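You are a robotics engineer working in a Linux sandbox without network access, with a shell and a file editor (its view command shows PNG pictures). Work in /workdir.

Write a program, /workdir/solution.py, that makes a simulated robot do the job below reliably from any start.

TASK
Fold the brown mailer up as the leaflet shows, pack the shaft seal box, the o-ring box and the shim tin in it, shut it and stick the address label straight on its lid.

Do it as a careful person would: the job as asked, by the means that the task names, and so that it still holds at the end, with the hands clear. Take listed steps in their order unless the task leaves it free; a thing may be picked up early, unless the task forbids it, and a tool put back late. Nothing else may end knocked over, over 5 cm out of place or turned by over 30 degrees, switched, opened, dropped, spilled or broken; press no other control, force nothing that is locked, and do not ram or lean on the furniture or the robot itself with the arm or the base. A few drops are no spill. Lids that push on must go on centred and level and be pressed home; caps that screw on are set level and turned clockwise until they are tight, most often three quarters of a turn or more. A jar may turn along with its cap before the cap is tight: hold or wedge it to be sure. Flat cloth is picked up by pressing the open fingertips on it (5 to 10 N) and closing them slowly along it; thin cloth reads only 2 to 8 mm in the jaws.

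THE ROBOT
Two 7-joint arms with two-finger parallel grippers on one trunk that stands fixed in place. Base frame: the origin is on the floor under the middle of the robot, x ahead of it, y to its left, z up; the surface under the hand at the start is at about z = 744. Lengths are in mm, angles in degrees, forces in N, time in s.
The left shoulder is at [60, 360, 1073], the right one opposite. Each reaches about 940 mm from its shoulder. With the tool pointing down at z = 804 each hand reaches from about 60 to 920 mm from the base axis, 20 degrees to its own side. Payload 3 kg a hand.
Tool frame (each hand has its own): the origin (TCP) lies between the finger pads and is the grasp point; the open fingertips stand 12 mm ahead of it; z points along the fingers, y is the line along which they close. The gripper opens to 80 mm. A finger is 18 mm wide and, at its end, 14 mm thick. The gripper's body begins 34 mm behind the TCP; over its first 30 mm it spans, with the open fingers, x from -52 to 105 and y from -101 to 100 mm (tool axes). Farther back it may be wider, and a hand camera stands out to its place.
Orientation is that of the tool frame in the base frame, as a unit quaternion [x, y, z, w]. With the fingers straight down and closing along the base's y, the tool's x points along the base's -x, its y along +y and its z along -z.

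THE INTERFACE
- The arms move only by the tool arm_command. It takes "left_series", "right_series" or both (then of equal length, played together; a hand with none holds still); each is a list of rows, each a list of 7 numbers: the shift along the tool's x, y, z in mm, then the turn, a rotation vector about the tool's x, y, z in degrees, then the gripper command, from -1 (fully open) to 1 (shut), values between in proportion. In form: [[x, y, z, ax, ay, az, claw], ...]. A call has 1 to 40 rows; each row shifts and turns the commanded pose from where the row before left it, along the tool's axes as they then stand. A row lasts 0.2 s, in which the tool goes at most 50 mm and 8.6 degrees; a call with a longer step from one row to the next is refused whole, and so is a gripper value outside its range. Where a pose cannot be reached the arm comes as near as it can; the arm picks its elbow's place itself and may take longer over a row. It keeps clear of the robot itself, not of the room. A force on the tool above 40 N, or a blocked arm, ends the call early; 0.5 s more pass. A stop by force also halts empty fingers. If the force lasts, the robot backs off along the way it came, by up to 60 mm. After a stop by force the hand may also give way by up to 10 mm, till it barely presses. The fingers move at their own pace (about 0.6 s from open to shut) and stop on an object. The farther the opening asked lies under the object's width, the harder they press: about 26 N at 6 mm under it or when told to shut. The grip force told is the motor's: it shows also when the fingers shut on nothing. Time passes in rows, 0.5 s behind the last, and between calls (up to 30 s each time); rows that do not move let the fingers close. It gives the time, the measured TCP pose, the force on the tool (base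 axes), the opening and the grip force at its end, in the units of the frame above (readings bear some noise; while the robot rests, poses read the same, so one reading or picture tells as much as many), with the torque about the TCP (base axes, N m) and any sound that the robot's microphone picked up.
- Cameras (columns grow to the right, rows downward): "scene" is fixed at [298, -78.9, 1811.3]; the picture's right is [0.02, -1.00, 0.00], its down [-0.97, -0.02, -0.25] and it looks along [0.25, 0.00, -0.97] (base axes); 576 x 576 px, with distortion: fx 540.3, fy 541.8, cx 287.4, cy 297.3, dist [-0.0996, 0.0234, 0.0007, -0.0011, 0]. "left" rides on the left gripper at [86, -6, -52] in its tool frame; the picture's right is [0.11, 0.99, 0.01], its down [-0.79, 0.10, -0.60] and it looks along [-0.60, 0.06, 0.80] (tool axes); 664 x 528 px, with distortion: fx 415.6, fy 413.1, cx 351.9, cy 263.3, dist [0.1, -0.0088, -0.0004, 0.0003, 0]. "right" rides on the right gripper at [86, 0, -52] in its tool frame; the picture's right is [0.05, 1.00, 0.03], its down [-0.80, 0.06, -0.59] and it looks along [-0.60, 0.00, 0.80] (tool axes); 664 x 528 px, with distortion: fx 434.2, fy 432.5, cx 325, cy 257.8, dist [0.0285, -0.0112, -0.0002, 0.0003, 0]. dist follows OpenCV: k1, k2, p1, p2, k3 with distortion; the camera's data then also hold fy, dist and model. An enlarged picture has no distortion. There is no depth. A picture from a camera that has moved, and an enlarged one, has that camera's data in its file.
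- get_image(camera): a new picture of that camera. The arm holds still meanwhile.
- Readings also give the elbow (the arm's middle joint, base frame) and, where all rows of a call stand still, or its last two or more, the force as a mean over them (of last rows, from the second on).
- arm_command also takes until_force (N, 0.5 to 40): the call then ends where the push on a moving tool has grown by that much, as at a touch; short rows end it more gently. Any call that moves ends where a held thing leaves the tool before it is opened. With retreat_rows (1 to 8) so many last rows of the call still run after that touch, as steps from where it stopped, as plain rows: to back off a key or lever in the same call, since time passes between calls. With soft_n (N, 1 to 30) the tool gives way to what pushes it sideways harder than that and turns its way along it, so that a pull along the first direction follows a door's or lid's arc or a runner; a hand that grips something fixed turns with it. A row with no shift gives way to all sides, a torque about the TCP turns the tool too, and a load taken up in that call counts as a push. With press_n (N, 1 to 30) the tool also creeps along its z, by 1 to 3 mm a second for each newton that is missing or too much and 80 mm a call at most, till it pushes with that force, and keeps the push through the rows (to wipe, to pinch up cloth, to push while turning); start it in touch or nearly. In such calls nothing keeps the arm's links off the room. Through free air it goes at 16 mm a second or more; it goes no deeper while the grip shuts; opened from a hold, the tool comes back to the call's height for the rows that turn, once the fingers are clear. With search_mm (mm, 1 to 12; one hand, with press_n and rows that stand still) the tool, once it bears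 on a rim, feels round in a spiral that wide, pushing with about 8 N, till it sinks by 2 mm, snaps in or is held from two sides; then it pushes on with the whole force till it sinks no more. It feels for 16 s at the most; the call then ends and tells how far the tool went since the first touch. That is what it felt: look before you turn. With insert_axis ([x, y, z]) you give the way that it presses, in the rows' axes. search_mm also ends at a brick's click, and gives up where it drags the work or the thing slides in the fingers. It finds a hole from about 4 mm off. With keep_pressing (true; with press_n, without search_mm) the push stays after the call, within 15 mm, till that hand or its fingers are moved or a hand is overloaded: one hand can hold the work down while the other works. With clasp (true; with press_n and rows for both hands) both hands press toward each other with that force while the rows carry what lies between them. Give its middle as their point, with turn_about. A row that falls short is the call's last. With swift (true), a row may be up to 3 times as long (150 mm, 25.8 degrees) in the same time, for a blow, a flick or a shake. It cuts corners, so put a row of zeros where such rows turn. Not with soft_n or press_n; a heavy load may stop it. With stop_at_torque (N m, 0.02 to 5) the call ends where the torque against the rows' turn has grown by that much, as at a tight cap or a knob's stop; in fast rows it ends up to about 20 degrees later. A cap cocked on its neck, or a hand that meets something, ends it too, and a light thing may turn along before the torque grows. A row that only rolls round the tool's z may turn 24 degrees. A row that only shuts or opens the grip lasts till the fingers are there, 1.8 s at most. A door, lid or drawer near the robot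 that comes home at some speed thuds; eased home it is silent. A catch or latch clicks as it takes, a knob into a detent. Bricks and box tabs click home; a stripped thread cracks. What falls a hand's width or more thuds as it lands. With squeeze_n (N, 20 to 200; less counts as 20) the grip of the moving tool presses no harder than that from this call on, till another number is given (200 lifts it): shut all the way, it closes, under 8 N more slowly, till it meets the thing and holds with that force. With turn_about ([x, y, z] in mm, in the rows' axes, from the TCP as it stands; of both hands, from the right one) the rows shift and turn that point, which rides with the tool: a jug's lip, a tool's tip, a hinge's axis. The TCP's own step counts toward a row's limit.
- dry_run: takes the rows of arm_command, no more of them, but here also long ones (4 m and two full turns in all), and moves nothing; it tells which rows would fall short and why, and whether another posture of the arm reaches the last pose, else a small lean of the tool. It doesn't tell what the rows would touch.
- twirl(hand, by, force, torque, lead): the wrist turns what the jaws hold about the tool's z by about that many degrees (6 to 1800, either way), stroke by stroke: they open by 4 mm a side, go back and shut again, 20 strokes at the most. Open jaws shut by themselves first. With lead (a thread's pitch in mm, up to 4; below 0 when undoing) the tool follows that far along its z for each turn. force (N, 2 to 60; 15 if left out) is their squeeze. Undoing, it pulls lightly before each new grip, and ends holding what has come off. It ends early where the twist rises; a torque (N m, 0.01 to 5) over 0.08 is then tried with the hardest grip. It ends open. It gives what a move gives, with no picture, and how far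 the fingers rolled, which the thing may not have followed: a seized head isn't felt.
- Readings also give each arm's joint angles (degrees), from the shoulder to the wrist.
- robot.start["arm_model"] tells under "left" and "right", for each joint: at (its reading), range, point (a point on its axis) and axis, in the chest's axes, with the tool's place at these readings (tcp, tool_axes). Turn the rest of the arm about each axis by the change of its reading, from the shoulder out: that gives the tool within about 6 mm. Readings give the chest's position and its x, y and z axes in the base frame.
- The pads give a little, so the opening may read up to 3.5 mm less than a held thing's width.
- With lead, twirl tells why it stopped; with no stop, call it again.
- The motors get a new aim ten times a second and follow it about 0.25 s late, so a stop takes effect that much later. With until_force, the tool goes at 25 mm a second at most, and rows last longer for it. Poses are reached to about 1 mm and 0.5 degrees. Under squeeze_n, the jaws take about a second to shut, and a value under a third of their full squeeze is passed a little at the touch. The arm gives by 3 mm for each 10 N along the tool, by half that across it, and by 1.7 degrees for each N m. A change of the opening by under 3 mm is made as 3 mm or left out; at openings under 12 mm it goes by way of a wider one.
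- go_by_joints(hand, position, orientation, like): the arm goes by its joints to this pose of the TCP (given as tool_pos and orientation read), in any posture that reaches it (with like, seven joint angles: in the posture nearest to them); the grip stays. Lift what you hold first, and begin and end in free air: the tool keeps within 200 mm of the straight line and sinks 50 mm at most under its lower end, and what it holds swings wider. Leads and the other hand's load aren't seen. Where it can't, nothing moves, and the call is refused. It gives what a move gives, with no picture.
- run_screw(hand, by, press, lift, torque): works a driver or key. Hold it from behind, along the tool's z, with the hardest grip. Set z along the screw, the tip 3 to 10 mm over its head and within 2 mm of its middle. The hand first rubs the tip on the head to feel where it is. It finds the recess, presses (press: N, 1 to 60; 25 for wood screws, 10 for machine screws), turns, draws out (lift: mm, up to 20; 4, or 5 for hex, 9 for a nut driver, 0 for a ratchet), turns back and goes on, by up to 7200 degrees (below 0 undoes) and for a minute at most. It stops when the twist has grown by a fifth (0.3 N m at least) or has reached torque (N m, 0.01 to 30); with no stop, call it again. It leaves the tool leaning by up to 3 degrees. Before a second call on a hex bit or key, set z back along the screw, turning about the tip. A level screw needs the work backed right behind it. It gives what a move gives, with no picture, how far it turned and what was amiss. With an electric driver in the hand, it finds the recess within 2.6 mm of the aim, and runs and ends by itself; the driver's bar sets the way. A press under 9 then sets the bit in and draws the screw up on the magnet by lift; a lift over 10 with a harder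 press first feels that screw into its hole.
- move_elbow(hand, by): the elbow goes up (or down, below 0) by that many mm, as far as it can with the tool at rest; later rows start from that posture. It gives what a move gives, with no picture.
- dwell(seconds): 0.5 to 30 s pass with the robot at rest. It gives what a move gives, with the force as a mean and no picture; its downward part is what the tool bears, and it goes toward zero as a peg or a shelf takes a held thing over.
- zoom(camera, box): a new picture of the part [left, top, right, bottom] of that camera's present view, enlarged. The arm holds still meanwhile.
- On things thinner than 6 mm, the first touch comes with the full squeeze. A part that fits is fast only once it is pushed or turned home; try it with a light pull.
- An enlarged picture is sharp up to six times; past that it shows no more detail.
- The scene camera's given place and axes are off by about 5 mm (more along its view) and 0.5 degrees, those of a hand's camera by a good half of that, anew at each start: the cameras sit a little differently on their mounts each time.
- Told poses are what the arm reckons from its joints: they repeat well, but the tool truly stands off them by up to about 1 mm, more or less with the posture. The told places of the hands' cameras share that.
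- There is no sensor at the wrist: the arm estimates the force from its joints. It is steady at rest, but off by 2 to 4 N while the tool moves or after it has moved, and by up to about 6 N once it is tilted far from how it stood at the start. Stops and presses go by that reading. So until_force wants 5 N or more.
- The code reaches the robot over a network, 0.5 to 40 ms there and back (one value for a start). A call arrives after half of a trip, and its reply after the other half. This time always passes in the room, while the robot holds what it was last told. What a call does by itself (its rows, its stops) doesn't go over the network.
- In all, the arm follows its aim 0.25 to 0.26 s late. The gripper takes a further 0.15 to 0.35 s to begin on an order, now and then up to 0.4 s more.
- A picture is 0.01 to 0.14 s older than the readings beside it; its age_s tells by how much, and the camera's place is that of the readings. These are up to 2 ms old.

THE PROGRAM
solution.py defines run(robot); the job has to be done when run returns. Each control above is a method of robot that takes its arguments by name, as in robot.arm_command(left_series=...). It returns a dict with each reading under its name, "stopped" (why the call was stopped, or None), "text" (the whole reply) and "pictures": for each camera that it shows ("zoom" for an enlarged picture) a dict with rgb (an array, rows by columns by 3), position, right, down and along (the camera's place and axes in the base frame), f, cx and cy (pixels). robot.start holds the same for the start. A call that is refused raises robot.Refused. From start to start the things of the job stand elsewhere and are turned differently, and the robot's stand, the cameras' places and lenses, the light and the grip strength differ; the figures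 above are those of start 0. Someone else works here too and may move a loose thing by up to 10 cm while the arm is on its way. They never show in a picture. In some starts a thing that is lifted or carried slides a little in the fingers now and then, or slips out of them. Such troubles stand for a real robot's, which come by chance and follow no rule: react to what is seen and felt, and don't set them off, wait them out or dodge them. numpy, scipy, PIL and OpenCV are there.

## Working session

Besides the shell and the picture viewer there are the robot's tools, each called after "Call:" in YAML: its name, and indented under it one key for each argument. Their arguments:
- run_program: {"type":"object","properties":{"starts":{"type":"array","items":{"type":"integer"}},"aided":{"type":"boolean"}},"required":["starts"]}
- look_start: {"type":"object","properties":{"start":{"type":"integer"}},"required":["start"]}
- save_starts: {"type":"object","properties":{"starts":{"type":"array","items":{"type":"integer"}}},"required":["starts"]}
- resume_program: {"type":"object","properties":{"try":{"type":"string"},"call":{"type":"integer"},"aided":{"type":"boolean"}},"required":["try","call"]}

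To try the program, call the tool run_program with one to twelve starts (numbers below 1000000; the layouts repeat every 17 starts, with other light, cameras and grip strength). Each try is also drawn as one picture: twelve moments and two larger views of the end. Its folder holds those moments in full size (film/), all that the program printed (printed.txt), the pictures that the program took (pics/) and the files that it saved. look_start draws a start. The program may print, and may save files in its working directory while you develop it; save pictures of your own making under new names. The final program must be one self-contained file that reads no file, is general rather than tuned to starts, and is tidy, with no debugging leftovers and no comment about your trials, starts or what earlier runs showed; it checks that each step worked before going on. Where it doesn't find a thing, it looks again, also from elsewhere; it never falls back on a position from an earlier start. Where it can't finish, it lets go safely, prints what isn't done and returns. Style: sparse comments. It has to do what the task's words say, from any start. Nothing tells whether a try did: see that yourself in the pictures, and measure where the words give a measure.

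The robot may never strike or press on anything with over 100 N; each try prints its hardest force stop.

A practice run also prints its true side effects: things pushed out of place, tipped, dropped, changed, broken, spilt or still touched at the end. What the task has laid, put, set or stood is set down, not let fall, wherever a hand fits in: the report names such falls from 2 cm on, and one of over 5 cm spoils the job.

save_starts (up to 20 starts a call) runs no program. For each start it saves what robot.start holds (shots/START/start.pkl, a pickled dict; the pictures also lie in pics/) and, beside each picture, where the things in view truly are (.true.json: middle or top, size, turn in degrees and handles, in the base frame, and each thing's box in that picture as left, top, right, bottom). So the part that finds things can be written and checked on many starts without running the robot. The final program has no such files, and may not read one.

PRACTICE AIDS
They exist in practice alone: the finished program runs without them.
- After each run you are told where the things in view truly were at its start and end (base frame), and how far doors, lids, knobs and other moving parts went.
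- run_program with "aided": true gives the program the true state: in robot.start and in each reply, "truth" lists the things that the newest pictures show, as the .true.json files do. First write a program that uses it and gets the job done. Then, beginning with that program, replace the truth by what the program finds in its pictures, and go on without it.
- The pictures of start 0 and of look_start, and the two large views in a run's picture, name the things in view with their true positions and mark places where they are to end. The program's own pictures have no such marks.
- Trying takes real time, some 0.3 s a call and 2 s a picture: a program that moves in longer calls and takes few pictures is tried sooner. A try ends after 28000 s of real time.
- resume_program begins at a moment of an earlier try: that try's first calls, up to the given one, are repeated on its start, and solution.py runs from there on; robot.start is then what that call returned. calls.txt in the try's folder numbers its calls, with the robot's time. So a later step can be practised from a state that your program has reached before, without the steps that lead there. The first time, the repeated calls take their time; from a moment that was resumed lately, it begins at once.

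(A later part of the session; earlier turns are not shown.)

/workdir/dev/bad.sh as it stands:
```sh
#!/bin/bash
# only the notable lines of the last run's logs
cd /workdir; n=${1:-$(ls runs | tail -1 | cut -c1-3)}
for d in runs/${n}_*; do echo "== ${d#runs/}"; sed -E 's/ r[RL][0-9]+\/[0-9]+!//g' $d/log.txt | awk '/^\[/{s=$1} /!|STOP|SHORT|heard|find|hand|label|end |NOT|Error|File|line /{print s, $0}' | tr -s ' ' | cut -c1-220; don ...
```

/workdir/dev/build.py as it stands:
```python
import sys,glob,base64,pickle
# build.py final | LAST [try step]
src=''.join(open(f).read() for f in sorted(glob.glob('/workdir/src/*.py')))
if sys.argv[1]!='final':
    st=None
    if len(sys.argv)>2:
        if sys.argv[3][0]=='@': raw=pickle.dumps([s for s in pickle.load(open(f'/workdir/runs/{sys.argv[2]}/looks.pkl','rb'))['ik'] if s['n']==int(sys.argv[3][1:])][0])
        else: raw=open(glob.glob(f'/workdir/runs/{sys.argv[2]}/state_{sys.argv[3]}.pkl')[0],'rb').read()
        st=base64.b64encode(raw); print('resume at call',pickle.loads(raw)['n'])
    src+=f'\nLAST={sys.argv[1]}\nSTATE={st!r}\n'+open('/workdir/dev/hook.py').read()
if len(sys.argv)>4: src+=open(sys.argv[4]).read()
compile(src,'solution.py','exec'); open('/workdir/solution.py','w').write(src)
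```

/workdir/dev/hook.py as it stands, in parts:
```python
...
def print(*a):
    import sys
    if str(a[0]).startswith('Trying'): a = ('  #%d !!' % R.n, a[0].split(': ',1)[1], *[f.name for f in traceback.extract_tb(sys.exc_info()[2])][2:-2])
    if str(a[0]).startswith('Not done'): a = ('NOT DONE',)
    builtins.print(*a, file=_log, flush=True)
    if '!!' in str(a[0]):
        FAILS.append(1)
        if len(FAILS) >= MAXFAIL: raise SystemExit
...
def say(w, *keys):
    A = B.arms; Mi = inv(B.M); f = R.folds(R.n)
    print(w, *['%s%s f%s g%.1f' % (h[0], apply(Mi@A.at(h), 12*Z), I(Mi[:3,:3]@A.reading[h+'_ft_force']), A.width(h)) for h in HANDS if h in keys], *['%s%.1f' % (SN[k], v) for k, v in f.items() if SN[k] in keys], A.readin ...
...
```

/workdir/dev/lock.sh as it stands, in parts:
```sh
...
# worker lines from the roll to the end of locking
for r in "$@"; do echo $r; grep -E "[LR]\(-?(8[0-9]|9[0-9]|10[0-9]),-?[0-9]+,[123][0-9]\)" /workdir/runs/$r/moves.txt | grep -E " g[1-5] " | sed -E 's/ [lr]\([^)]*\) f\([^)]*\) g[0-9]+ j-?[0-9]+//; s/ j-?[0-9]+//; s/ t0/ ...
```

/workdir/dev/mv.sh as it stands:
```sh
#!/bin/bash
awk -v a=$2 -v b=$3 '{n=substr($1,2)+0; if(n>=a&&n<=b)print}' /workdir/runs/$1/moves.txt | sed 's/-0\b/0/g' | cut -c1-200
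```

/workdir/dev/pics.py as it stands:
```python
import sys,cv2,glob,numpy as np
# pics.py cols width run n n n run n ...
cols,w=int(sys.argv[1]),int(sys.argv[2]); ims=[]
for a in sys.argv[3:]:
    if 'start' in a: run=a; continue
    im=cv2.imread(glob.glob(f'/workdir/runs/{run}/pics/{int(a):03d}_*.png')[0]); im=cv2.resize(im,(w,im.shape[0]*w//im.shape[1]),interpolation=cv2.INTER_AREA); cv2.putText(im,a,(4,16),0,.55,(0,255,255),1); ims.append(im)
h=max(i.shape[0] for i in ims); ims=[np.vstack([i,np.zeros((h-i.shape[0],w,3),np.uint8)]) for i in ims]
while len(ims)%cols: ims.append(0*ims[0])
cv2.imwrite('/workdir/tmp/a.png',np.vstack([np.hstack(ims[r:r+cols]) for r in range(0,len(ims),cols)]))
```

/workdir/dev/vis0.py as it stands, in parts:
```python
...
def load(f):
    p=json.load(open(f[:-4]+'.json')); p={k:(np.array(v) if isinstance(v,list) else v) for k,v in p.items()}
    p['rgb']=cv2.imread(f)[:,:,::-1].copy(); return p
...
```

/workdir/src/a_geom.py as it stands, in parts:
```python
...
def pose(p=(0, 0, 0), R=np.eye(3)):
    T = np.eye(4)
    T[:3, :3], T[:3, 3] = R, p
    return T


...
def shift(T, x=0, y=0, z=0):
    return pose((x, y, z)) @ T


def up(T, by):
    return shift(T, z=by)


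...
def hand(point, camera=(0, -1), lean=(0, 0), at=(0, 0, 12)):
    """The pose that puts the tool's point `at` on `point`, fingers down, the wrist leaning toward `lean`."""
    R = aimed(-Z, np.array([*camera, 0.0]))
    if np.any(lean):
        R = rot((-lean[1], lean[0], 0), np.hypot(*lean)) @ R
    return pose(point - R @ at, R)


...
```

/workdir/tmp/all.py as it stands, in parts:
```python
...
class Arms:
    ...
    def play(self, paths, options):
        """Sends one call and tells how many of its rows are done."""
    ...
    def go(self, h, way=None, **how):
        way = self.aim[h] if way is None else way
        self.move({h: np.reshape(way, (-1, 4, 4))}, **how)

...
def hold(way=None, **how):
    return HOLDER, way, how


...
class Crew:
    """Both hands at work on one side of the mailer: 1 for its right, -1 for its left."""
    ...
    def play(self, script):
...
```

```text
truly, at the start (base frame, mm): brown mailer middle [427.0, 191.0, 745.0], turned -91.0 degrees; shaft seal box middle [556.0, 434.0, 752.0], turned 62.0 degrees; brown mailer inside top [431.0, 191.0, 746.0], turned -91.0 degrees; o-ring box middle [361.0, 470.0, 751.0], turned 55.0 degrees; shim tin middle [445.0, 505.0, 752.0], turned -96.0 degrees; address label middle [456.0, -200.0, 818.0], turned -78.0 degrees; brown mailer left inner wall middle [428.0, 385.0, 745.0], turned to 0.0 degrees (shut 90.0, open 0.0); brown mailer right back ear middle [515.0, 74.0, 745.0], turned to 0.0 degrees (shut 90.0, open 0.0); brown mailer right outer wall middle [425.0, 66.0, 745.0], turned to -0.0 degrees (shut 90.0, open 0.0); brown mailer left wall top middle [428.0, 350.0, 745.0], turned to 0.0 degrees (shut 90.0, open 0.0); brown mailer right wall top middle [425.0, 31.0, 745.0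], turned to 0.0 degrees (shut 90.0, open 0.0); brown mailer back wall middle [517.0, 190.0, 745.0], turned to -0.0 degrees (shut 90.0, open 0.0); brown mailer right inner wall middle [425.0, -4.0, 745.0], turned to 0.0 degrees (shut 90.0, open 0.0); brown mailer left outer wall middle [428.0, 316.0, 745.0], turned to -0.0 degrees (shut 90.0, open 0.0); brown mailer right lid wing middle [606.0, 83.0, 745.0], turned to 0.0 degrees (shut 90.0, open 0.0); brown mailer right front ear middle [336.0, 75.0, 745.0], turned to -0.0 degrees (shut 90.0, open 0.0)
truly, at the end (base frame, mm): brown mailer middle [528.0, 39.0, 745.0], turned -105.0 degrees; address label middle [522.0, 20.0, 807.0], turned -106.0 degrees; label feeder middle [494.0, -190.0, 781.0], turned -77.0 degrees; brown mailer left wall top middle [552.0, 126.0, 808.0], turned to 87.0 degrees (shut 90.0, open 0.0); brown mailer right wall top middle [505.0, -48.0, 808.0], turned to 80.2 degrees (shut 90.0, open 0.0); brown mailer left outer wall middle [553.0, 129.0, 776.0], turned to 89.6 degrees (shut 90.0, open 0.0); brown mailer left lid wing middle [551.0, 118.0, 782.0], turned to 89.1 degrees (shut 90.0, open 0.0); brown mailer left inner wall middle [551.0, 122.0, 777.0], turned to 92.3 degrees (shut 90.0, open 0.0); brown mailer right outer wall middle [504.0, -51.0, 776.0], turned to 89.6 degrees (shut 90.0, open 0.0); brown mailer right lid wing middle [507.0, -41.0, 782.0], turned to 89.1 degrees (shut 90.0, open 0.0); brown mailer right inner wall middle [506.0, -45.0, 778.0], turned to 99.0 degrees (shut 90.0, open 0.0); brown mailer lid middle [529.0, 39.0, 805.0], turned to 91.4 degrees (shut 90.0, open 0.0); brown mailer front wall middle [471.0, 55.0, 776.0], turned to 89.4 degrees (shut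 90.0, open 0.0); brown mailer tuck flap middle [474.0, 54.0, 775.0], turned to 88.2 degrees (shut 90.0, open 0.0); brown mailer back wall middle [585.0, 23.0, 776.0], turned to 90.9 degrees (shut 90.0, open 0.0); mailer leaflet middle [873.0, 226.0, 876.0], turned -84.0 degrees
truly, parts that move: brown mailer left inner wall turns from 90 (shut) to 0 (open) degrees: 0 at the start, 0 to 110.1 on the way, 92.3 at the end; brown mailer right back ear turns from 90 (shut) to 0 (open) degrees: 0 at the start, -28.9 to 153.1 on the way, 89.5 at the end; brown mailer right outer wall turns from 90 (shut) to 0 (open) degrees: -0 at the start, -0 to 90.4 on the way, 89.6 at the end; brown mailer left wall top turns from 90 (shut) to 0 (open) degrees: 0 at the start, -0.2 to 98.8 on the way, 87 at the end; brown mailer right wall top turns from 90 (shut) to 0 (open) degrees: 0 at the start, 0 to 98.2 on the way, 80.2 at the end; brown mailer back wall turns from 90 (shut) to 0 (open) degrees: -0 at the start, -0 to 148.5 on the way, 90.9 at the end; brown mailer right inner wall turns from 90 (shut) to 0 (open) degrees: 0 at the start, 0 to 110.1 on the way, 99 at the end; brown mailer left outer wall turns from 90 (shut) to 0 (open) degrees: -0 at the start, -0 to 90.3 on the way, 89.6 at the end

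start 116: the program ran to its end; ended at 902 s after 603 calls; force stops 0; side effects: none; picture: runs/086_start116/film.png
truly, at the start (base frame, mm): brown mailer middle [509.0, -57.0, 746.0], turned -81.0 degrees; shaft seal box middle [648.0, 323.0, 754.0], turned 12.0 degrees; brown mailer inside top [512.0, -56.0, 747.0], turned -81.0 degrees; o-ring box middle [796.0, 110.0, 752.0], turned 170.0 degrees; shim tin middle [636.0, 228.0, 753.0], turned 161.0 degrees; address label middle [618.0, -300.0, 819.0], turned -106.0 degrees; label feeder middle [656.0, -311.0, 782.0], turned -106.0 degrees; brown mailer right inner wall middle [539.0, -249.0, 746.0], turned to 0.0 degrees (shut 90.0, open 0.0); brown mailer right wall top middle [533.0, -215.0, 746.0], turned to 0.0 degrees (shut 90.0, open 0.0); brown mailer right back ear middle [615.0, -158.0, 746.0], turned to 0.0 degrees (shut 90.0, open 0.0); brown mailer right outer wall middle [528.0, -180.0, 746.0], turned to -0.0 degrees (shut 90.0, open 0.0); brown mailer left inner wall middle [478.0, 135.0, 746.0], turned to 0.0 degrees (shut 90.0, open 0.0); brown mailer right lid wing middle [703.0, -133.0, 746.0], turned to 0.0 degrees (shut 90.0, open 0.0); brown mailer right front ear middle [439.0, -186.0, 746.0], turned to -0.0 degrees (shut 90.0, open 0.0); brown mailer left wall top middle [484.0, 101.0, 746.0], turned to 0.0 degrees (shut 90.0, open 0.0); brown mailer left back ear middle [579.0, 72.0, 746.0], turned to 0.0 degrees (shut 90.0, open 0.0)
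truly, at the end (base frame, mm): brown mailer middle [529.0, 40.0, 746.0], turned -105.0 degrees; address label middle [515.0, 24.0, 808.0], turned -106.0 degrees; brown mailer left wall top middle [553.0, 127.0, 809.0], turned to 81.0 degrees (shut 90.0, open 0.0); label feeder middle [656.0, -311.0, 782.0], turned -106.0 degrees; brown mailer right wall top middle [505.0, -47.0, 809.0], turned to 80.8 degrees (shut 90.0, open 0.0); brown mailer left outer wall middle [553.0, 130.0, 778.0], turned to 89.6 degrees (shut 90.0, open 0.0); brown mailer left lid wing middle [551.0, 119.0, 783.0], turned to 89.1 degrees (shut 90.0, open 0.0); brown mailer left inner wall middle [552.0, 123.0, 779.0], turned to 98.3 degrees (shut 90.0, open 0.0); brown mailer right outer wall middle [504.0, -50.0, 778.0], turned to 89.6 degrees (shut 90.0, open 0.0); brown mailer right lid wing middle [508.0, -40.0, 783.0], turned to 89.1 degrees (shut 90.0, open 0.0); brown mailer right inner wall middle [506.0, -43.0, 779.0], turned to 98.5 degrees (shut 90.0, open 0.0); brown mailer right front ear middle [473.0, -38.0, 776.0], turned to 89.5 degrees (shut 90.0, open 0.0); brown mailer lid middle [529.0, 40.0, 806.0], turned to 91.5 degrees (shut 90.0, open 0.0); brown mailer front wall middle [471.0, 56.0, 777.0], turned to 89.4 degrees (shut 90.0, open 0.0); brown mailer tuck flap middle [474.0, 55.0, 776.0], turned to 88.1 degrees (shut 90.0, open 0.0); brown mailer back wall middle [585.0, 25.0, 777.0], turned to 90.8 degrees (shut 90.0, open 0.0)
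truly, parts that move: brown mailer right inner wall turns from 90 (shut) to 0 (open) degrees: 0 at the start, 0 to 109.9 on the way, 98.5 at the end; brown mailer right wall top turns from 90 (shut) to 0 (open) degrees: 0 at the start, 0 to 98.1 on the way, 80.8 at the end; brown mailer right back ear turns from 90 (shut) to 0 (open) degrees: 0 at the start, -39.2 to 150.7 on the way, 89.5 at the end; brown mailer right outer wall turns from 90 (shut) to 0 (open) degrees: -0 at the start, -0 to 90.4 on the way, 89.6 at the end; brown mailer left inner wall turns from 90 (shut) to 0 (open) degrees: 0 at the start, 0 to 109.8 on the way, 98.3 at the end; brown mailer right lid wing turns from 90 (shut) to 0 (open) degrees: 0 at the start, 0 to 151.2 on the way, 89.1 at the end; brown mailer right front ear turns from 90 (shut) to 0 (open) degrees: -0 at the start, -0 to 153.6 on the way, 89.5 at the end; brown mailer left wall top turns from 90 (shut) to 0 (open) degrees: 0 at the start, -0.2 to 99.1 on the way, 81 at the end
```

```bash
cd /workdir && dev/bad.sh 086 2>&1 | cut -c1-170
```

```text
== 086_start102
[12] #555 in hand [ 1.5 2.8 0.4 -0.3 -41.7] 0.97 87 1 0
[13] label [ 19.3 -0.1 -179.4] [20.6 0.7 0. ]
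[13] end #592 t897 cpu 54 real 1400
== 086_start103
[12] #607 in hand [ -1.8 2.6 0.5 0.5 -42.3] 0.85 85 -1 10
[13] label [ 21.1 0. -179.8] [21.8 -0.4 0. ]
[13] end #645 t954 cpu 62 real 1500
== 086_start104
[0] #52 find shaft seal box True err (1,-1,-0,0) size (-4,-3,0)
[2] #139 STOP row 8 (right hand): 40 N 
[9] #490 look 0.93 wL93/89!
[9] #499 look 0.95 wL94/89!
[10] #522 look 0.95 wL93/89!
[12] #599 in hand [ 2.7 1.1 -0. -0.6 -44.6] 0.83 84 -1 25
[13] label [ 21.7 -2.6 -179.9] [21.6 -1. 0. ]
[13] end #636 t954 cpu 56 real 1456
== 086_start105
[0] #53 find o-ring box True err (1,1,-1,1) size (-2,-3,-1)
[0] #53 find shim tin True err (-1,-3,-1,-0) size (-4,-3,-1)
[1] #93 STOP row 6 (left hand): 46 N 
[4] #446 look 0.88,0.88 B89/90 L-13/-13 T6 feL72/86! beL84/87
[4] #457 look 0.91 feL73/87! sL49
[12] #710 in hand [ -1. 2.8 0.3 0.1 -42.4] 0.93 87 -1 0
[13] label [ 19.8 2.7 -179.8] [19.8 3.6 0. ]
[13] end #746 t1122 cpu 71 real 1643
== 086_start107
[1] #99 STOP row 7 (right hand): 61 N 
[4] #355 STOP row 7 (left hand): 40 N 
[9] #512 look 0.99 wL93/89!
[10] #533 look 0.98 wL94/89!
[12] #606 in hand [ -0.2 1.3 0.2 -0.1 -43.2] 0.86 86 -1 0
[13] label [ 19.8 -0.1 -180. ] [19.4 1.1 -1. ]
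[13] end #645 t952 cpu 57 real 1471
== 086_start108
[0] #47 find shaft seal box True err (3,0,0,-1) size (2,-0,-1)
[4] #349 look 0.96,0.96 B89/90 L-12/-14 T5 feL76/83! beL85
[4] #360 look 0.99 feL76/86! sL47
[12] #617 in hand [ 1.5 -4.5 0.3 0.1 -43.5] 0.78 85 1 0
[13] label [ 19.1 -6.8 -179.7] [18.4 -6.2 0. ]
[13] end #654 t960 cpu 62 real 1506
== 086_start109
[1] #116 STOP row 4 (left hand): 40 N 
[1] #121 STOP row 3 (left hand): 40 N 
[4] #325 look 0.95 ERR[ 0.2 -1.7 -0.2] t0 F87/91! sL48
[5] #387 look 0.87 L-70 T78 wR1/35!
[6] #392 look 0.93 wR1/35!
[6] #401 look 0.89 moved(3,0,-0) wR1/35!
[6] #417 look 0.88 L-74 wR1/35! wL89/88
[12] #587 in hand [ -0.4 1.8 0.4 -0.5 -42.9] 0.89 85 1 0
[13] #616 look 0.88 ERR[ 0.2 -1.5 0.1] t0 moved(1,-3,-1) L90/82! T90/97!
[13] #622 find address label True err (-0,2,-5,-1) size (0,1,0)
[13] label [ 19.4 -4.3 179.1] [20.8 -1.5 0. ]
[13] end #624 t963 cpu 60 real 1502
== 086_start110
[3] #221 STOP row 10 (right hand): 44 N 
[3] #223 STOP row 4 (right hand): 40 N 
[9] #490 look 0.96 ERR[ 0.1 -1.7 -0.1] t0 wL93/88!
[10] #505 look 0.92 ERR[-0.4 -1.8 -0.1] t0 wL93/88!
[10] #514 look 0.95 ERR[ 0.1 -1.7 -0.2] t0 wL94/88!
[11] #520 look 0.96 ERR[ 0. -1.6 -0.1] t0 wL94/88!
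[12] #593 in hand [ -0.8 0.3 0.2 -0. -43.4] 0.85 86 -1 0
[13] label [ 21. -1.8 -179.9] [19.9 -0.9 -1. ]
[13] end #636 t944 cpu 57 real 1506
== 086_start116
[12] #567 in hand [ 1.5 -5.2 0.3 -0.6 -42.8] 0.86 86 1 0
[13] label [ 18.8 -9.5 -179.8] [19.1 -9.4 -1. ]
[13] end #603 t902 cpu 58 real 1409
== 086_start118
[0] #44 find shaft seal box True err (0,1,-0,-1) size (-2,-3,-1)
[4] #324 STOP row 3 (left hand): the held thing left the tool
[12] #576 in hand [ 0.4 -2.8 0.3 -0. -42.5] 0.88 85 1 0
[13] label [ 18.5 -4.5 -179.7] [18.7 -3.9 0. ]
[13] end #612 t918 cpu 52 real 1436
```

```bash
cd /workdir && sed -n '/^\[8\]/,$p' runs/086_start109/log.txt | sed -E 's/ r[RL][0-9]+\/[0-9]+!//g' | cut -c1-170
```

```text
[8] #460 t745 
[9] #485 t772 
  #503 look 0.97 ERR[ 1.1 -1.6  0.1] t0
[10] #506 t795 
  #525 look 0.98 ERR[ 1.1 -1.6  0.2] t0
[11] #528 t820 
  #528 route (476,131,-90) -> (500,130,-120)
  #566 look 0.97 ERR[ 1.1 -1.5  0.3] t0 moved(2,-12,-0) L90/91
[12] #569 t884 
  #587 in hand [ -0.4   1.8   0.4  -0.5 -42.9] 0.89 85 1 0
[13] #611 t949 
  #616 look 0.88 ERR[ 0.2 -1.5  0.1] t0 moved(1,-3,-1) L90/82! T90/97!
  #622 find address label True err (-0,2,-5,-1) size (0,1,0)
  label [ 19.4  -4.3 179.1] [20.8 -1.5  0. ]
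end #624 t963 cpu 60 real 1502
```

```bash
cd /workdir && dev/mv.sh 086_start109 594 614 | sed -E 's/ j-?[0-9]+//g'; echo; dev/mv.sh 086_start116 574 590 | sed -E 's/ j-?[0-9]+//g'
```

```text
#594  l(-52,82,186) f(0,-1,2) g0 R(23,-11,119) f(0,2,-2) g0 M(1,0,0)/0 t0 
#595  l(-52,82,186) f(0,-1,1) g0 R(23,-26,78) f(0,3,-4) g0 M(-1,-1,0)/-1 t0 
#596  L(21,20,81) f(-1,-2,3) g0 r(23,-26,78) f(1,3,-4) g0 M(-1,-1,0)/0 t0 
#597  L(20,20,69) f(-2,-3,13) g0 r(23,-26,78) f(1,4,-4) g0 M(-1,-1,0)/0 t0 
#598  l(20,20,69) f(-2,-3,12) g0 R(23,-23,81) f(-1,3,-4) g12 M(-1,-1,0)/0 t0 
#599  l(20,20,69) f(-1,-3,12) g0 R(23,-53,83) f(-1,3,-4) g12 M(0,0,0)/0 t0 
#600  l(20,20,69) f(-1,-5,14) g0 R(142,-95,153) f(0,2,0) g12 M(0,0,0)/0 t0 
#601  l(20,20,69) f(-3,-3,12) g0 R(172,-98,171) f(-1,1,-1) g12 M(0,0,0)/0 t0 
#602 move_elbow L(21,21,69) f(-1,-3,13) g0 r(172,-98,171) f(-1,2,-1) g12 M(0,0,0)/0 t0 
#603  L(26,4,76) f(-1,1,1) g0 r(172,-98,171) f(-1,2,-1) g12 M(0,0,0)/0 t0 L82 T97
#604  L(26,5,65) f(-2,-4,14) g0 r(172,-98,171) f(-1,2,-1) g12 M(0,0,0)/0 t0 L92 T88
#605  L(26,-10,76) f(-2,-1,1) g0 r(172,-98,171) f(-1,3,-1) g12 M(-1,-1,0)/-1 t0 L82 T96
#606  L(26,-10,65) f(-3,-4,13) g0 r(172,-98,171) f(-1,3,-1) g12 M(-1,-1,0)/-1 t0 L92 T88
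#607  L(26,-25,76) f(-1,1,2) g0 r(172,-98,171) f(-1,3,-1) g12 M(1,-5,0)/-2 t0 L83 T96
#608  L(26,-24,64) f(-2,-1,11) g0 r(172,-98,171) f(-1,2,-1) g12 M(1,-4,0)/-1 t0 L92 T88
#609  L(26,-39,75) f(0,3,2) g0 r(172,-98,171) f(-1,2,-1) g12 M(1,-4,0)/-1 t0 L85 T94
#610  L(26,-39,64) f(-2,-2,11) g0 r(172,-98,171) f(-1,2,-1) g12 M(1,-4,0)/-1 t0 L92 T88
#611  L(25,-39,135) f(-2,1,-1) g0 r(172,-98,171) f(-2,2,-1) g12 M(1,-4,0)/-1 t0 L82 T97
#612  L(-218,-154,310) f(1,1,0) g80 r(172,-98,171) f(-1,2,-2) g12 M(1,-4,0)/-1 t0 
#613 move_elbow L(-218,-153,310) f(0,2,1) g80 r(172,-98,171) f(-2,2,-2) g12 M(1,-4,0)/-1 t0 
#614  l(-218,-153,310) f(0,1,0) g80 R(231,37,249) f(-1,2,-1) g80 M(1,-4,0)/-1 t0 

#574  l(-54,83,186) f(0,0,1) g0 R(18,-28,81) f(-3,8,-2) g0 M(0,1,0)/0 t0 
#575  L(17,21,81) f(0,1,2) g0 r(18,-28,81) f(-3,8,-2) g0 M(0,1,0)/0 t0 
#576  L(17,21,69) f(-2,-1,13) g0 r(18,-28,81) f(-3,9,-2) g0 M(0,1,0)/0 t0 
#577  l(17,21,69) f(-1,-1,13) g0 R(18,-26,85) f(-2,8,-2) g12 M(0,1,0)/0 t0 
#578  l(17,21,69) f(-1,0,13) g0 R(18,-56,85) f(-3,9,-4) g12 M(0,1,0)/0 t0 
#579  l(17,21,69) f(-1,0,12) g0 R(170,-101,171) f(-1,3,-2) g12 M(0,1,0)/0 t0 
#580  L(22,6,76) f(0,0,2) g0 r(170,-101,171) f(-2,2,-2) g12 M(0,1,0)/0 t0 
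#581  L(22,6,65) f(-2,-2,10) g0 r(170,-101,171) f(-1,2,-1) g12 M(0,1,0)/0 t0 
#582  L(23,-9,76) f(-1,1,2) g0 r(170,-101,171) f(-2,3,-2) g12 M(0,1,0)/0 t0 
#583  L(23,-9,65) f(-1,-2,10) g0 r(170,-101,171) f(-2,3,-2) g12 M(0,1,0)/0 t0 
#584  L(23,-25,76) f(-1,1,2) g0 r(170,-101,171) f(-1,4,-1) g12 M(0,1,0)/0 t0 
#585  L(23,-24,64) f(-2,-2,7) g0 r(170,-101,171) f(-1,3,-1) g12 M(0,2,0)/0 t0 
#586  L(22,-38,76) f(0,0,0) g0 r(170,-101,171) f(-1,4,-2) g12 M(0,2,0)/0 t0 
#587  L(22,-39,64) f(-3,-3,7) g0 r(170,-101,171) f(-1,4,-2) g12 M(0,2,0)/0 t0 
#588  L(23,-39,136) f(0,0,1) g0 r(170,-101,171) f(0,3,-3) g12 M(0,2,0)/0 t0 
#589  L(-260,-90,312) f(0,0,0) g80 r(170,-101,171) f(0,4,-3) g12 M(0,2,0)/0 t0 
#590 move_elbow L(-260,-89,312) f(0,-1,0) g80 r(170,-101,171) f(-1,2,-3) g12 M(0,2,0)/0 t0 
```

```bash
cd /workdir && dev/mv.sh 086_start109 558 567 | sed -E 's/ j-?[0-9]+//g'; python3 - <<'EOF'
import pickle,glob
for d in sorted(glob.glob('/workdir/runs/086_*')):
    P=pickle.load(open(d+'/looks.pkl','rb')); D=P['ik']
    L=[l for l in P['looks'] if l['result'][1]['lid']<0][-1]['true']; E=P['looks'][-2]['true']
    f=lambda t:[t.get(k) for k in ('lid','tuck',('wing',1),('wing',-1),('liner',1),('liner',-1))]
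    print(d[14:],[(s['step'],s['reading']['heard']) for s in D if s['reading'].get('heard') and s['step']>4],f(L),f(E))
EOF
dev/mv.sh 086_start109 376 386 | sed -E 's/ j-?[0-9]+//g'
```

```text
#558  l(-220,-89,129) f(0,1,1) g30 R(27,-20,109) f(1,1,3) g38 M(1,-10,0)/0 t0 T130
#559  l(-220,-89,129) f(0,1,1) g30 R(28,-31,81) f(-1,2,1) g38 M(2,-7,0)/0 t0 L66 T128
#560  l(-220,-89,129) f(0,1,2) g30 R(27,-39,82) f(-1,3,2) g51 M(2,-11,0)/0 t0 T107
#561  l(-219,-90,129) f(0,3,2) g30 R(28,-47,64) f(2,0,13) g54 M(3,-13,0)/0 t0 L91 T88
#562  l(-219,-90,129) f(-1,3,2) g30 R(28,-47,64) f(2,0,13) g54 M(3,-13,0)/0 t0 
#563  l(-220,-89,129) f(-1,3,2) g30 R(28,-46,98) f(0,2,1) g54 M(3,-13,0)/0 t0 
#564  l(-220,-89,129) f(-1,3,1) g30 R(27,-45,168) f(0,2,0) g54 M(3,-13,0)/0 t0 
#565  l(-220,-89,129) f(-1,2,0) g30 R(275,137,308) f(-2,3,0) g80 M(3,-13,0)/0 t0 wL89
#566  L(-217,-153,310) f(0,3,0) g80 r(276,137,308) f(-1,3,-1) g80 M(3,-13,0)/0 t0 
086_start102 [] [-72.4, None, None, 90.4, 97.9, 100.0] [91.2, 88.4, 89.1, None, 97.9, None]
086_start103 [] [-72.9, None, None, 85.9, 96.6, 98.4] [91.2, 88.4, 92.4, None, 96.6, None]
086_start104 [] [-72.3, None, None, 88.9, 99.2, 98.9] [91.1, 88.5, 89.1, None, 99.2, None]
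086_start105 [] [-72.8, None, None, 89.7, 99.0, 99.1] [91.1, 88.5, 91.9, 89.7, 99.0, 97.9]
086_start107 [] [-72.5, None, None, 89.1, 98.8, 92.5] [91.1, 88.5, 89.1, None, 98.8, None]
086_start108 [] [-72.7, None, None, 86.7, 98.9, 100.1] [91.1, 88.5, 89.3, None, 98.9, None]
086_start109 [] [-74.2, None, None, 85.6, 98.6, 93.5] [91.2, 88.4, 89.1, None, 98.6, None]
086_start110 [] [-72.5, None, None, 88.2, 99.1, 92.3] [91.3, 88.3, 89.1, None, 99.1, None]
086_start116 [] [-73.2, None, None, 88.0, 98.5, 99.3] [91.3, 88.3, 89.1, None, 98.5, None]
086_start118 [] [-73.0, None, None, 87.4, 98.1, 99.2] [91.1, 88.5, 90.2, None, 98.1, None]
#376  l(-89,-31,40) f(-2,1,9) g10 R(46,90,205) f(2,1,0) g3 M(0,-1,0)/0 t0 
#377  l(-89,-31,40) f(-1,2,9) g10 R(46,160,52) f(1,4,5) g3 M(0,-1,0)/0 t0 B88 L-109 T125 wR63
#378  l(-89,-31,39) f(-4,0,11) g10 R(45,152,38) f(1,5,5) g3 M(0,-1,0)/0 t0 L-118 T132
#379  l(-89,-31,39) f(0,1,9) g10 R(45,159,132) f(1,1,-1) g3 M(0,-1,0)/0 t0 L-70 T85 wR35
#380  l(-89,-31,39) f(-2,1,11) g10 R(46,159,133) f(0,2,-1) g50 M(0,-1,0)/0 t0 T78
#381  l(-89,-31,39) f(-1,0,9) g10 R(46,144,190) f(2,2,-2) g50 M(0,-1,0)/0 t0 
#382  L(-89,-32,40) f(0,3,0) g10 r(45,145,190) f(2,2,-2) g50 M(0,-1,1)/0 t0 
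#383  L(-89,-32,40) f(0,3,1) g39 r(45,145,190) f(2,2,-2) g50 M(0,-1,0)/0 t0 
#384  L(-90,-51,92) f(0,2,0) g39 r(45,145,190) f(2,2,-1) g50 M(0,-1,0)/0 t0 
#385  l(-90,-51,91) f(2,2,1) g39 R(288,-16,305) f(-1,1,0) g80 M(0,-1,0)/0 t0 
#386  L(-109,-47,113) f(0,2,1) g80 r(289,-16,305) f(0,1,1) g80 M(0,-1,0)/0 t0 
```

```bash
cd /workdir && cat > tmp/x1.py <<'EOF'

def _plan(b):
    def t(b):
        crew = Crew(b, 1)
        for x, y, d, rest in ((20, -45, 4, 30), (0, -50, 8, 3), (0, -50, 8, 30), (0, -50, 11, 3)):
            dab = hand((x, y, 63.5), (-1, 1), (-10, 10), (9, 0, 12))
            crew.play([hold(up(dab, 25), mm=15), hold(up(dab, -d), mm=4, rest=rest)]); say('%s %s' % (d, rest), 'left', 'L', 'T', 'wR', 'wL', 'B', 'F')
            crew.play([hold(up(dab, 25), mm=4, rest=5)]); say('  up', 'left', 'L', 'T', 'wR', 'wL', 'B', 'F')
        raise SystemExit
    return [('x%d' % i, t) for i in range(14)]
EOF
python3 dev/build.py 13 086_start109 @611 tmp/x1.py; ls runs/086_start109/pics | tail -12; python3 dev/pics.py 2 560 086_start109 621 622 623 624 2>&1 | tail -1
```

```text
resume at call 611
646_right.json
646_right.png
671_zoom.json
671_zoom.png
672_left.json
672_left.png
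673_right.json
673_right.png
675_right.json
675_right.png
676_left.json
676_left.png
IndexError: list index out of range
```

View /workdir/tmp/a.png

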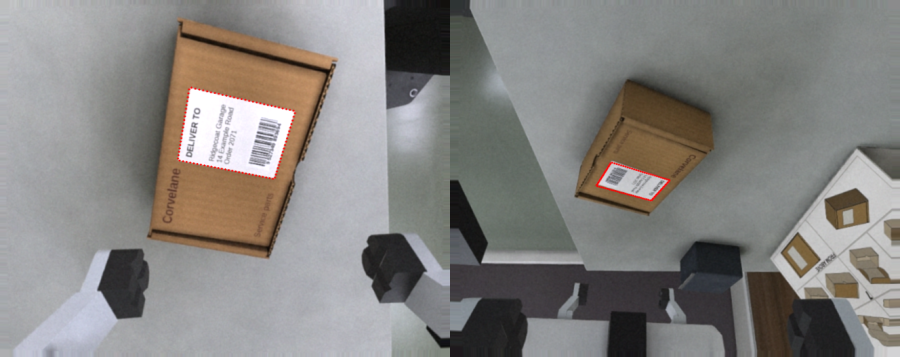

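```bash
cd /workdir && tail -3 runs/086_start109/calls.txt; python3 dev/pics.py 2 560 086_start109 672 675 2>&1 | tail -1
```

```text
622 959.0 s get_image
623 960.2 s arm_command
624 963.2 s arm_command
```

View /workdir/tmp/a.png

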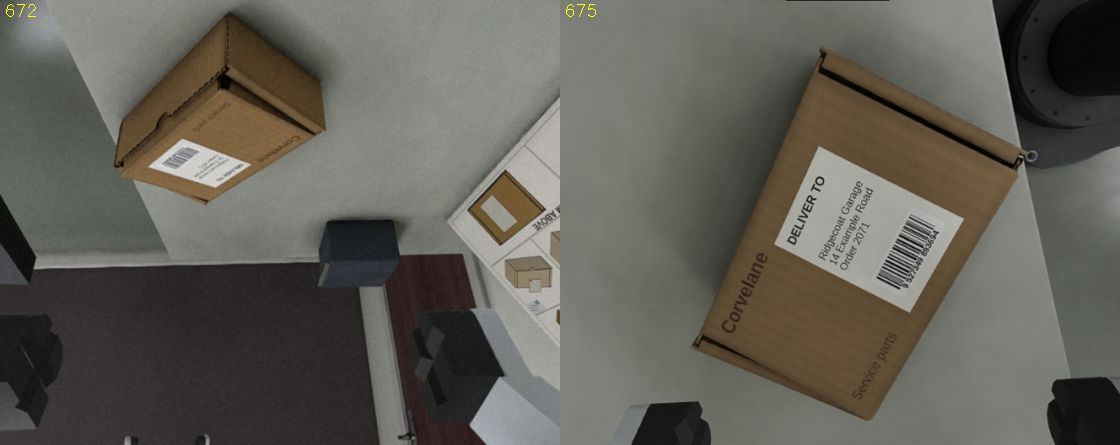

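Call:
resume_program:
  try: "086_start109"
  call: 611
  aided: true

```text
start 109: the program ran to its end; ended at 989 s after 14 calls; force stops 2, the hardest at 40 N; side effects: none; picture: runs/087_start109/film.png
truly, at the start (base frame, mm): brown mailer middle [514.0, 74.0, 741.0], turned -38.0 degrees; shaft seal box middle [426.0, 507.0, 748.0], turned 66.0 degrees; brown mailer inside top [516.0, 77.0, 743.0], turned -38.0 degrees; o-ring box middle [595.0, 405.0, 749.0], turned 22.0 degrees; shim tin middle [422.0, 332.0, 749.0], turned -151.0 degrees; address label middle [715.0, -159.0, 815.0], turned -78.0 degrees; brown mailer front wall middle [458.0, 3.0, 741.0], turned to 0.0 degrees (shut 90.0, open 0.0); brown mailer right front ear middle [550.0, -68.0, 741.0], turned to -0.0 degrees (shut 90.0, open 0.0); brown mailer right outer wall middle [612.0, -3.0, 741.0], turned to -0.0 degrees (shut 90.0, open 0.0); brown mailer left front ear middle [367.0, 76.0, 741.0], turned to -0.0 degrees (shut 90.0, open 0.0); brown mailer right wall top middle [640.0, -25.0, 741.0], turned to 0.0 degrees (shut 90.0, open 0.0); brown mailer left outer wall middle [416.0, 151.0, 741.0], turned to -0.0 degrees (shut 90.0, open 0.0); brown mailer right inner wall middle [667.0, -46.0, 741.0], turned to 0.0 degrees (shut 90.0, open 0.0); brown mailer back wall middle [570.0, 145.0, 741.0], turned to -0.0 degrees (shut 90.0, open 0.0); brown mailer right back ear middle [660.0, 73.0, 741.0], turned to 0.0 degrees (shut 90.0, open 0.0); brown mailer left lid wing middle [542.0, 281.0, 741.0], turned to 0.0 degrees (shut 90.0, open 0.0)
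truly, at the end (base frame, mm): brown mailer middle [484.0, 136.0, 741.0], turned -121.0 degrees; o-ring box middle [473.0, 106.0, 752.0], turned -31.0 degrees; address label middle [471.0, 119.0, 808.0], turned -121.0 degrees; brown mailer lid middle [484.0, 135.0, 806.0], turned to 87.6 degrees (shut 90.0, open 0.0); brown mailer tuck flap middle [435.0, 165.0, 780.0], turned to 92.0 degrees (shut 90.0, open 0.0); brown mailer front wall middle [433.0, 166.0, 773.0], turned to 89.4 degrees (shut 90.0, open 0.0); brown mailer right wall top middle [437.0, 58.0, 805.0], turned to 80.7 degrees (shut 90.0, open 0.0); brown mailer right lid wing middle [440.0, 66.0, 783.0], turned to 89.1 degrees (shut 90.0, open 0.0); brown mailer left wall top middle [530.0, 213.0, 805.0], turned to 85.8 degrees (shut 90.0, open 0.0); brown mailer left lid wing middle [526.0, 206.0, 783.0], turned to 89.0 degrees (shut 90.0, open 0.0); brown mailer right inner wall middle [439.0, 62.0, 775.0], turned to 98.6 degrees (shut 90.0, open 0.0); brown mailer left inner wall middle [528.0, 209.0, 774.0], turned to 93.5 degrees (shut 90.0, open 0.0); brown mailer right outer wall middle [435.0, 56.0, 773.0], turned to 89.6 degrees (shut 90.0, open 0.0); brown mailer back wall middle [534.0, 105.0, 773.0], turned to 90.8 degrees (shut 90.0, open 0.0); brown mailer left outer wall middle [532.0, 216.0, 773.0], turned to 89.6 degrees (shut 90.0, open 0.0); label feeder middle [754.0, -151.0, 777.0], turned -78.0 degrees
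truly, parts that move: brown mailer front wall turns from 90 (shut) to 0 (open) degrees: 0 at the start, 0 to 129.8 on the way, 89.4 at the end; brown mailer right front ear turns from 90 (shut) to 0 (open) degrees: -0 at the start, -0 to 153.7 on the way, 89.5 at the end; brown mailer right outer wall turns from 90 (shut) to 0 (open) degrees: -0 at the start, -0.7 to 90.4 on the way, 89.6 at the end; brown mailer left front ear turns from 90 (shut) to 0 (open) degrees: -0 at the start, -0 to 151 on the way, 89.5 at the end; brown mailer right wall top turns from 90 (shut) to 0 (open) degrees: 0 at the start, 0 to 95.7 on the way, 80.7 at the end; brown mailer left outer wall turns from 90 (shut) to 0 (open) degrees: -0 at the start, -0 to 90.2 on the way, 89.6 at the end; brown mailer right inner wall turns from 90 (shut) to 0 (open) degrees: 0 at the start, 0 to 110.7 on the way, 98.6 at the end; brown mailer back wall turns from 90 (shut) to 0 (open) degrees: -0 at the start, -0 to 149.6 on the way, 90.8 at the end
```

```bash
cd /workdir && cut -c1-150 runs/087_start109/log.txt; grep -h "^ *\(56[0-4]\|59[6-9]\|60[0-4]\) " runs/086_start109/calls.txt | tr '\n' ';'
```

```text
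[12] #613 t949 
4 30 l[ 25.6 -49.8  63.8] f(-0,-0,8) g0.0 F89.4 B90.8 L91.5 T88.1 wR89.1 wL89.1 
  up l[ 25.1 -49.3  90.1] f(-1,1,0) g0.0 F89.4 B90.8 L87.7 T91.9 wR89.1 wL89.0 
8 3 l[  5.6 -54.6  63. ] f(-2,-4,21) g0.0 F89.4 B90.8 L91.5 T88.1 wR89.1 wL89.1 
  up l[  5.4 -54.7  90.1] f(-2,2,1) g0.0 F89.4 B90.8 L87.7 T91.9 wR89.1 wL89.0 
8 30 l[  5.3 -54.6  63.1] f(-0,-6,19) g0.0 F89.4 B90.8 L91.5 T88.1 wR89.1 wL89.1 
  up l[  5.4 -54.9  89.9] f(-0,1,2) g0.0 F89.4 B90.8 L87.8 T91.8 wR89.1 wL89.0 
11 3 l[  5.5 -54.5  62.8] f(-3,-9,30) g0.0 F89.4 B90.9 L91.5 T88.1 wR89.1 wL89.1 
  up l[  5.5 -54.6  90.1] f(-2,1,0) g0.0 F89.4 B90.8 L87.6 T92.0 wR89.1 wL89.0 
end #625 t989 cpu 1 real 55
560 866.9 s arm_command;561 875.5 s arm_command;562 876.6 s arm_command;563 878.3 s arm_command;564 879.3 s arm_command;596 926.6 s arm_command;597 928.6 s arm_command;598 930.1 s arm_command;599 932.7 s arm_command;600 934.4 s arm_command;601 935.2 s arm_command;602 936.2 s move_elbow;603 937.8 s arm_command;604 939.5 s arm_command;
```

```bash
cd /workdir; cat > tmp/x1.py <<'EOF'

def _plan(b):
    def t(b):
        A = b.arms; high = A.aim['left']; pin = up(high, -16); K = ('left', 'L', 'T', 'wR', 'wL', 'B', 'F')
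        def tap(w, rest=2):
            A.go('left', pin, mm=4, rest=rest); say(w, *K); A.go('left', high, mm=15, rest=3); say('  up', *K)
        A.go('left', rest=2); say('start', *K)
        tap('short'); tap('long', 38)
        A.go('left', pin, mm=4, rest=2)
        loose = A.aim['right'] @ pose(-5 * Y)
        A.go('right', loose, gap=12, rest=4); A.go('right', pose(-30 * b.M[:3, 1]) @ loose, mm=3); A.go('right', pose(-60 * b.M[:3, 1]) @ loose); say('let go', *K)
        A.go('left', high, mm=15, rest=3); say('  up', *K)
        tap('short'); tap('long', 38)
        for k in range(3): R.dwell(seconds=30); tap('waited')
        raise SystemExit
    return [('x%d' % i, t) for i in range(14)]
EOF
python3 dev/build.py 13 086_start109 @596 tmp/x1.py
```

```text
resume at call 596
```

Call:
resume_program:
  try: "086_start109"
  call: 596
  aided: true

```text
start 109: the program ran to its end; ended at 1069 s after 28 calls; force stops 2, the hardest at 40 N; side effects: the hand isn't clear of so label; picture: runs/088_start109/film.png
truly, at the start (base frame, mm): brown mailer middle [514.0, 74.0, 741.0], turned -38.0 degrees; shaft seal box middle [426.0, 507.0, 748.0], turned 66.0 degrees; brown mailer inside top [516.0, 77.0, 743.0], turned -38.0 degrees; o-ring box middle [595.0, 405.0, 749.0], turned 22.0 degrees; shim tin middle [422.0, 332.0, 749.0], turned -151.0 degrees; address label middle [715.0, -159.0, 815.0], turned -78.0 degrees; brown mailer front wall middle [458.0, 3.0, 741.0], turned to 0.0 degrees (shut 90.0, open 0.0); brown mailer right front ear middle [550.0, -68.0, 741.0], turned to -0.0 degrees (shut 90.0, open 0.0); brown mailer right outer wall middle [612.0, -3.0, 741.0], turned to -0.0 degrees (shut 90.0, open 0.0);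 brown mailer left front ear middle [367.0, 76.0, 741.0], turned to -0.0 degrees (shut 90.0, open 0.0); brown mailer right wall top middle [640.0, -25.0, 741.0], turned to 0.0 degrees (shut 90.0, open 0.0); brown mailer left outer wall middle [416.0, 151.0, 741.0], turned to -0.0 degrees (shut 90.0, open 0.0); brown mailer right inner wall middle [667.0, -46.0, 741.0], turned to 0.0 degrees (shut 90.0, open 0.0); brown mailer back wall middle [570.0, 145.0, 741.0], turned to -0.0 degrees (shut 90.0, open 0.0); brown mailer right back ear middle [660.0, 73.0, 741.0], turned to 0.0 degrees (shut 90.0, open 0.0); brown mailer left lid wing middle [542.0, 281.0, 741.0], turned to 0.0 degrees (shut 90.0, open 0.0)
truly, at the end (base frame, mm): brown mailer middle [489.0, 133.0, 741.0], turned -120.0 degrees; o-ring box middle [479.0, 104.0, 752.0], turned -30.0 degrees; address label middle [478.0, 116.0, 814.0], turned -120.0 degrees; brown mailer lid middle [490.0, 132.0, 812.0], turned to 81.5 degrees (shut 90.0, open 0.0); brown mailer tuck flap middle [441.0, 161.0, 792.0], turned to 96.9 degrees (shut 90.0, open 0.0); brown mailer back wall middle [540.0, 104.0, 773.0], turned to 90.8 degrees (shut 90.0, open 0.0); brown mailer front wall middle [438.0, 163.0, 773.0], turned to 89.4 degrees (shut 90.0, open 0.0); brown mailer right wall top middle [444.0, 55.0, 805.0], turned to 80.7 degrees (shut 90.0, open 0.0); brown mailer right lid wing middle [446.0, 63.0, 789.0], turned to 89.1 degrees (shut 90.0, open 0.0); brown mailer right inner wall middle [446.0, 58.0, 775.0], turned to 98.6 degrees (shut 90.0, open 0.0); brown mailer right outer wall middle [443.0, 52.0, 773.0], turned to 89.6 degrees (shut 90.0, open 0.0); brown mailer left lid wing middle [528.0, 206.0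, 789.0], turned to 88.8 degrees (shut 90.0, open 0.0); brown mailer right front ear middle [416.0, 72.0, 772.0], turned to 89.5 degrees (shut 90.0, open 0.0); brown mailer left wall top middle [534.0, 211.0, 805.0], turned to 85.8 degrees (shut 90.0, open 0.0); label feeder middle [754.0, -151.0, 777.0], turned -78.0 degrees; mailer leaflet middle [946.0, 157.0, 873.0], turned -81.0 degrees
truly, parts that move: brown mailer front wall turns from 90 (shut) to 0 (open) degrees: 0 at the start, 0 to 129.8 on the way, 89.4 at the end; brown mailer right front ear turns from 90 (shut) to 0 (open) degrees: -0 at the start, -0 to 153.7 on the way, 89.5 at the end; brown mailer right outer wall turns from 90 (shut) to 0 (open) degrees: -0 at the start, -0.7 to 90.4 on the way, 89.6 at the end; brown mailer left front ear turns from 90 (shut) to 0 (open) degrees: -0 at the start, -0 to 151 on the way, 89.5 at the end; brown mailer right wall top turns from 90 (shut) to 0 (open) degrees: 0 at the start, 0 to 95.7 on the way, 80.7 at the end; brown mailer left outer wall turns from 90 (shut) to 0 (open) degrees: -0 at the start, -0 to 90.2 on the way, 89.6 at the end; brown mailer right inner wall turns from 90 (shut) to 0 (open) degrees: 0 at the start, 0 to 110.7 on the way, 98.6 at the end; brown mailer back wall turns from 90 (shut) to 0 (open) degrees: -0 at the start, -0 to 149.6 on the way, 90.8 at the end
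```

```bash
cd /workdir; cut -c1-150 runs/088_start109/log.txt
```

```text
[12] #598 t927 
start l[20.6 20.  81.1] f(-1,-2,3) g0.0 F89.3 B91.1 L91.0 T88.6 wR89.1 wL89.1 
short l[20.5 20.1 69.6] f(-4,-4,13) g0.0 F89.3 B90.9 L91.4 T88.2 wR89.1 wL89.1 
  up l[20.8 20.3 80.6] f(-1,1,1) g0.0 F89.3 B90.8 L87.9 T91.7 wR89.1 wL89.0 
long l[21.  20.4 69.3] f(-1,-3,12) g0.0 F89.4 B90.8 L91.5 T88.1 wR89.1 wL89.1 
  up l[21.1 20.5 81. ] f(-1,-1,2) g0.0 F89.4 B90.8 L88.2 T91.4 wR89.1 wL89.0 
let go l[21.  21.  69.3] f(-1,0,13) g0.0 F89.3 B90.9 L91.4 T88.2 wR89.1 wL89.1 
  up l[20.9 20.  81. ] f(-2,1,1) g0.0 F89.3 B90.9 L83.7 T95.3 wR89.1 wL88.9 
short l[20.7 19.9 69.3] f(-1,-3,14) g0.0 F89.4 B90.8 L91.5 T88.1 wR89.1 wL89.1 
  up l[20.9 19.9 80.7] f(-3,0,2) g0.0 F89.4 B90.8 L81.5 T96.9 wR89.1 wL88.8 
long l[21.1 20.3 69.2] f(-1,-3,13) g0.0 F89.4 B90.8 L91.5 T88.1 wR89.1 wL89.1 
  up l[21.2 20.5 80.8] f(-2,0,0) g0.0 F89.4 B90.8 L81.8 T96.7 wR89.1 wL88.8 
waited l[21.2 19.7 69.2] f(-3,-5,15) g0.0 F89.4 B90.8 L91.5 T88.1 wR89.1 wL89.1 
  up l[21.2 20.  80.5] f(-2,-1,2) g0.0 F89.4 B90.8 L81.9 T96.6 wR89.1 wL88.8 
waited l[21.2 20.1 69.4] f(-2,-5,15) g0.0 F89.4 B90.8 L91.5 T88.1 wR89.1 wL89.1 
  up l[21.6 20.1 80.5] f(-1,-0,3) g0.0 F89.4 B90.8 L81.9 T96.6 wR89.1 wL88.8 
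waited l[21.4 19.4 69.1] f(-1,-5,15) g0.0 F89.4 B90.8 L91.5 T88.1 wR89.1 wL89.1 
  up l[21.5 19.4 80.6] f(-1,-1,0) g0.0 F89.4 B90.8 L81.5 T96.9 wR89.1 wL88.8 
end #624 t1069 cpu 2 real 164
```

```bash
cd /workdir; cat > tmp/x1.py <<'EOF'

def _plan(b):
    def t(b):
        crew = Crew(b, 1); K = ('left', 'L', 'T', 'B', 'F')
        for x, y, drag, mm in ((20, -34, 0, 2), (20, -34, 2, 2), (20, -34, 4, 2), (20, -34, 4, 15), (20, 10, 4, 15), (20, 10, 0, 15), (20, -20, 3, 4), (20, -34, 6, 4)):
            dab = hand((x, y, 63.5), (-1, 1), (-10, 10), (9, 0, 12))
            crew.play([hold(up(dab, 25), mm=15), hold([up(dab, -4), shift(dab, 0, -drag, -4)], mm=4, rest=3)]); say('y%s drag %s mm %s' % (y, drag, mm), *K)
            crew.play([hold(shift(dab, 0, -drag, 10), mm=mm), hold(up(dab, 25), rest=10)]); say('  up', 'L', 'T', 'B', 'F')
        raise SystemExit
    return [('x%d' % i, t) for i in range(14)]
EOF
python3 dev/build.py 13 086_start109 @611 tmp/x1.py
```

```text
resume at call 611
```

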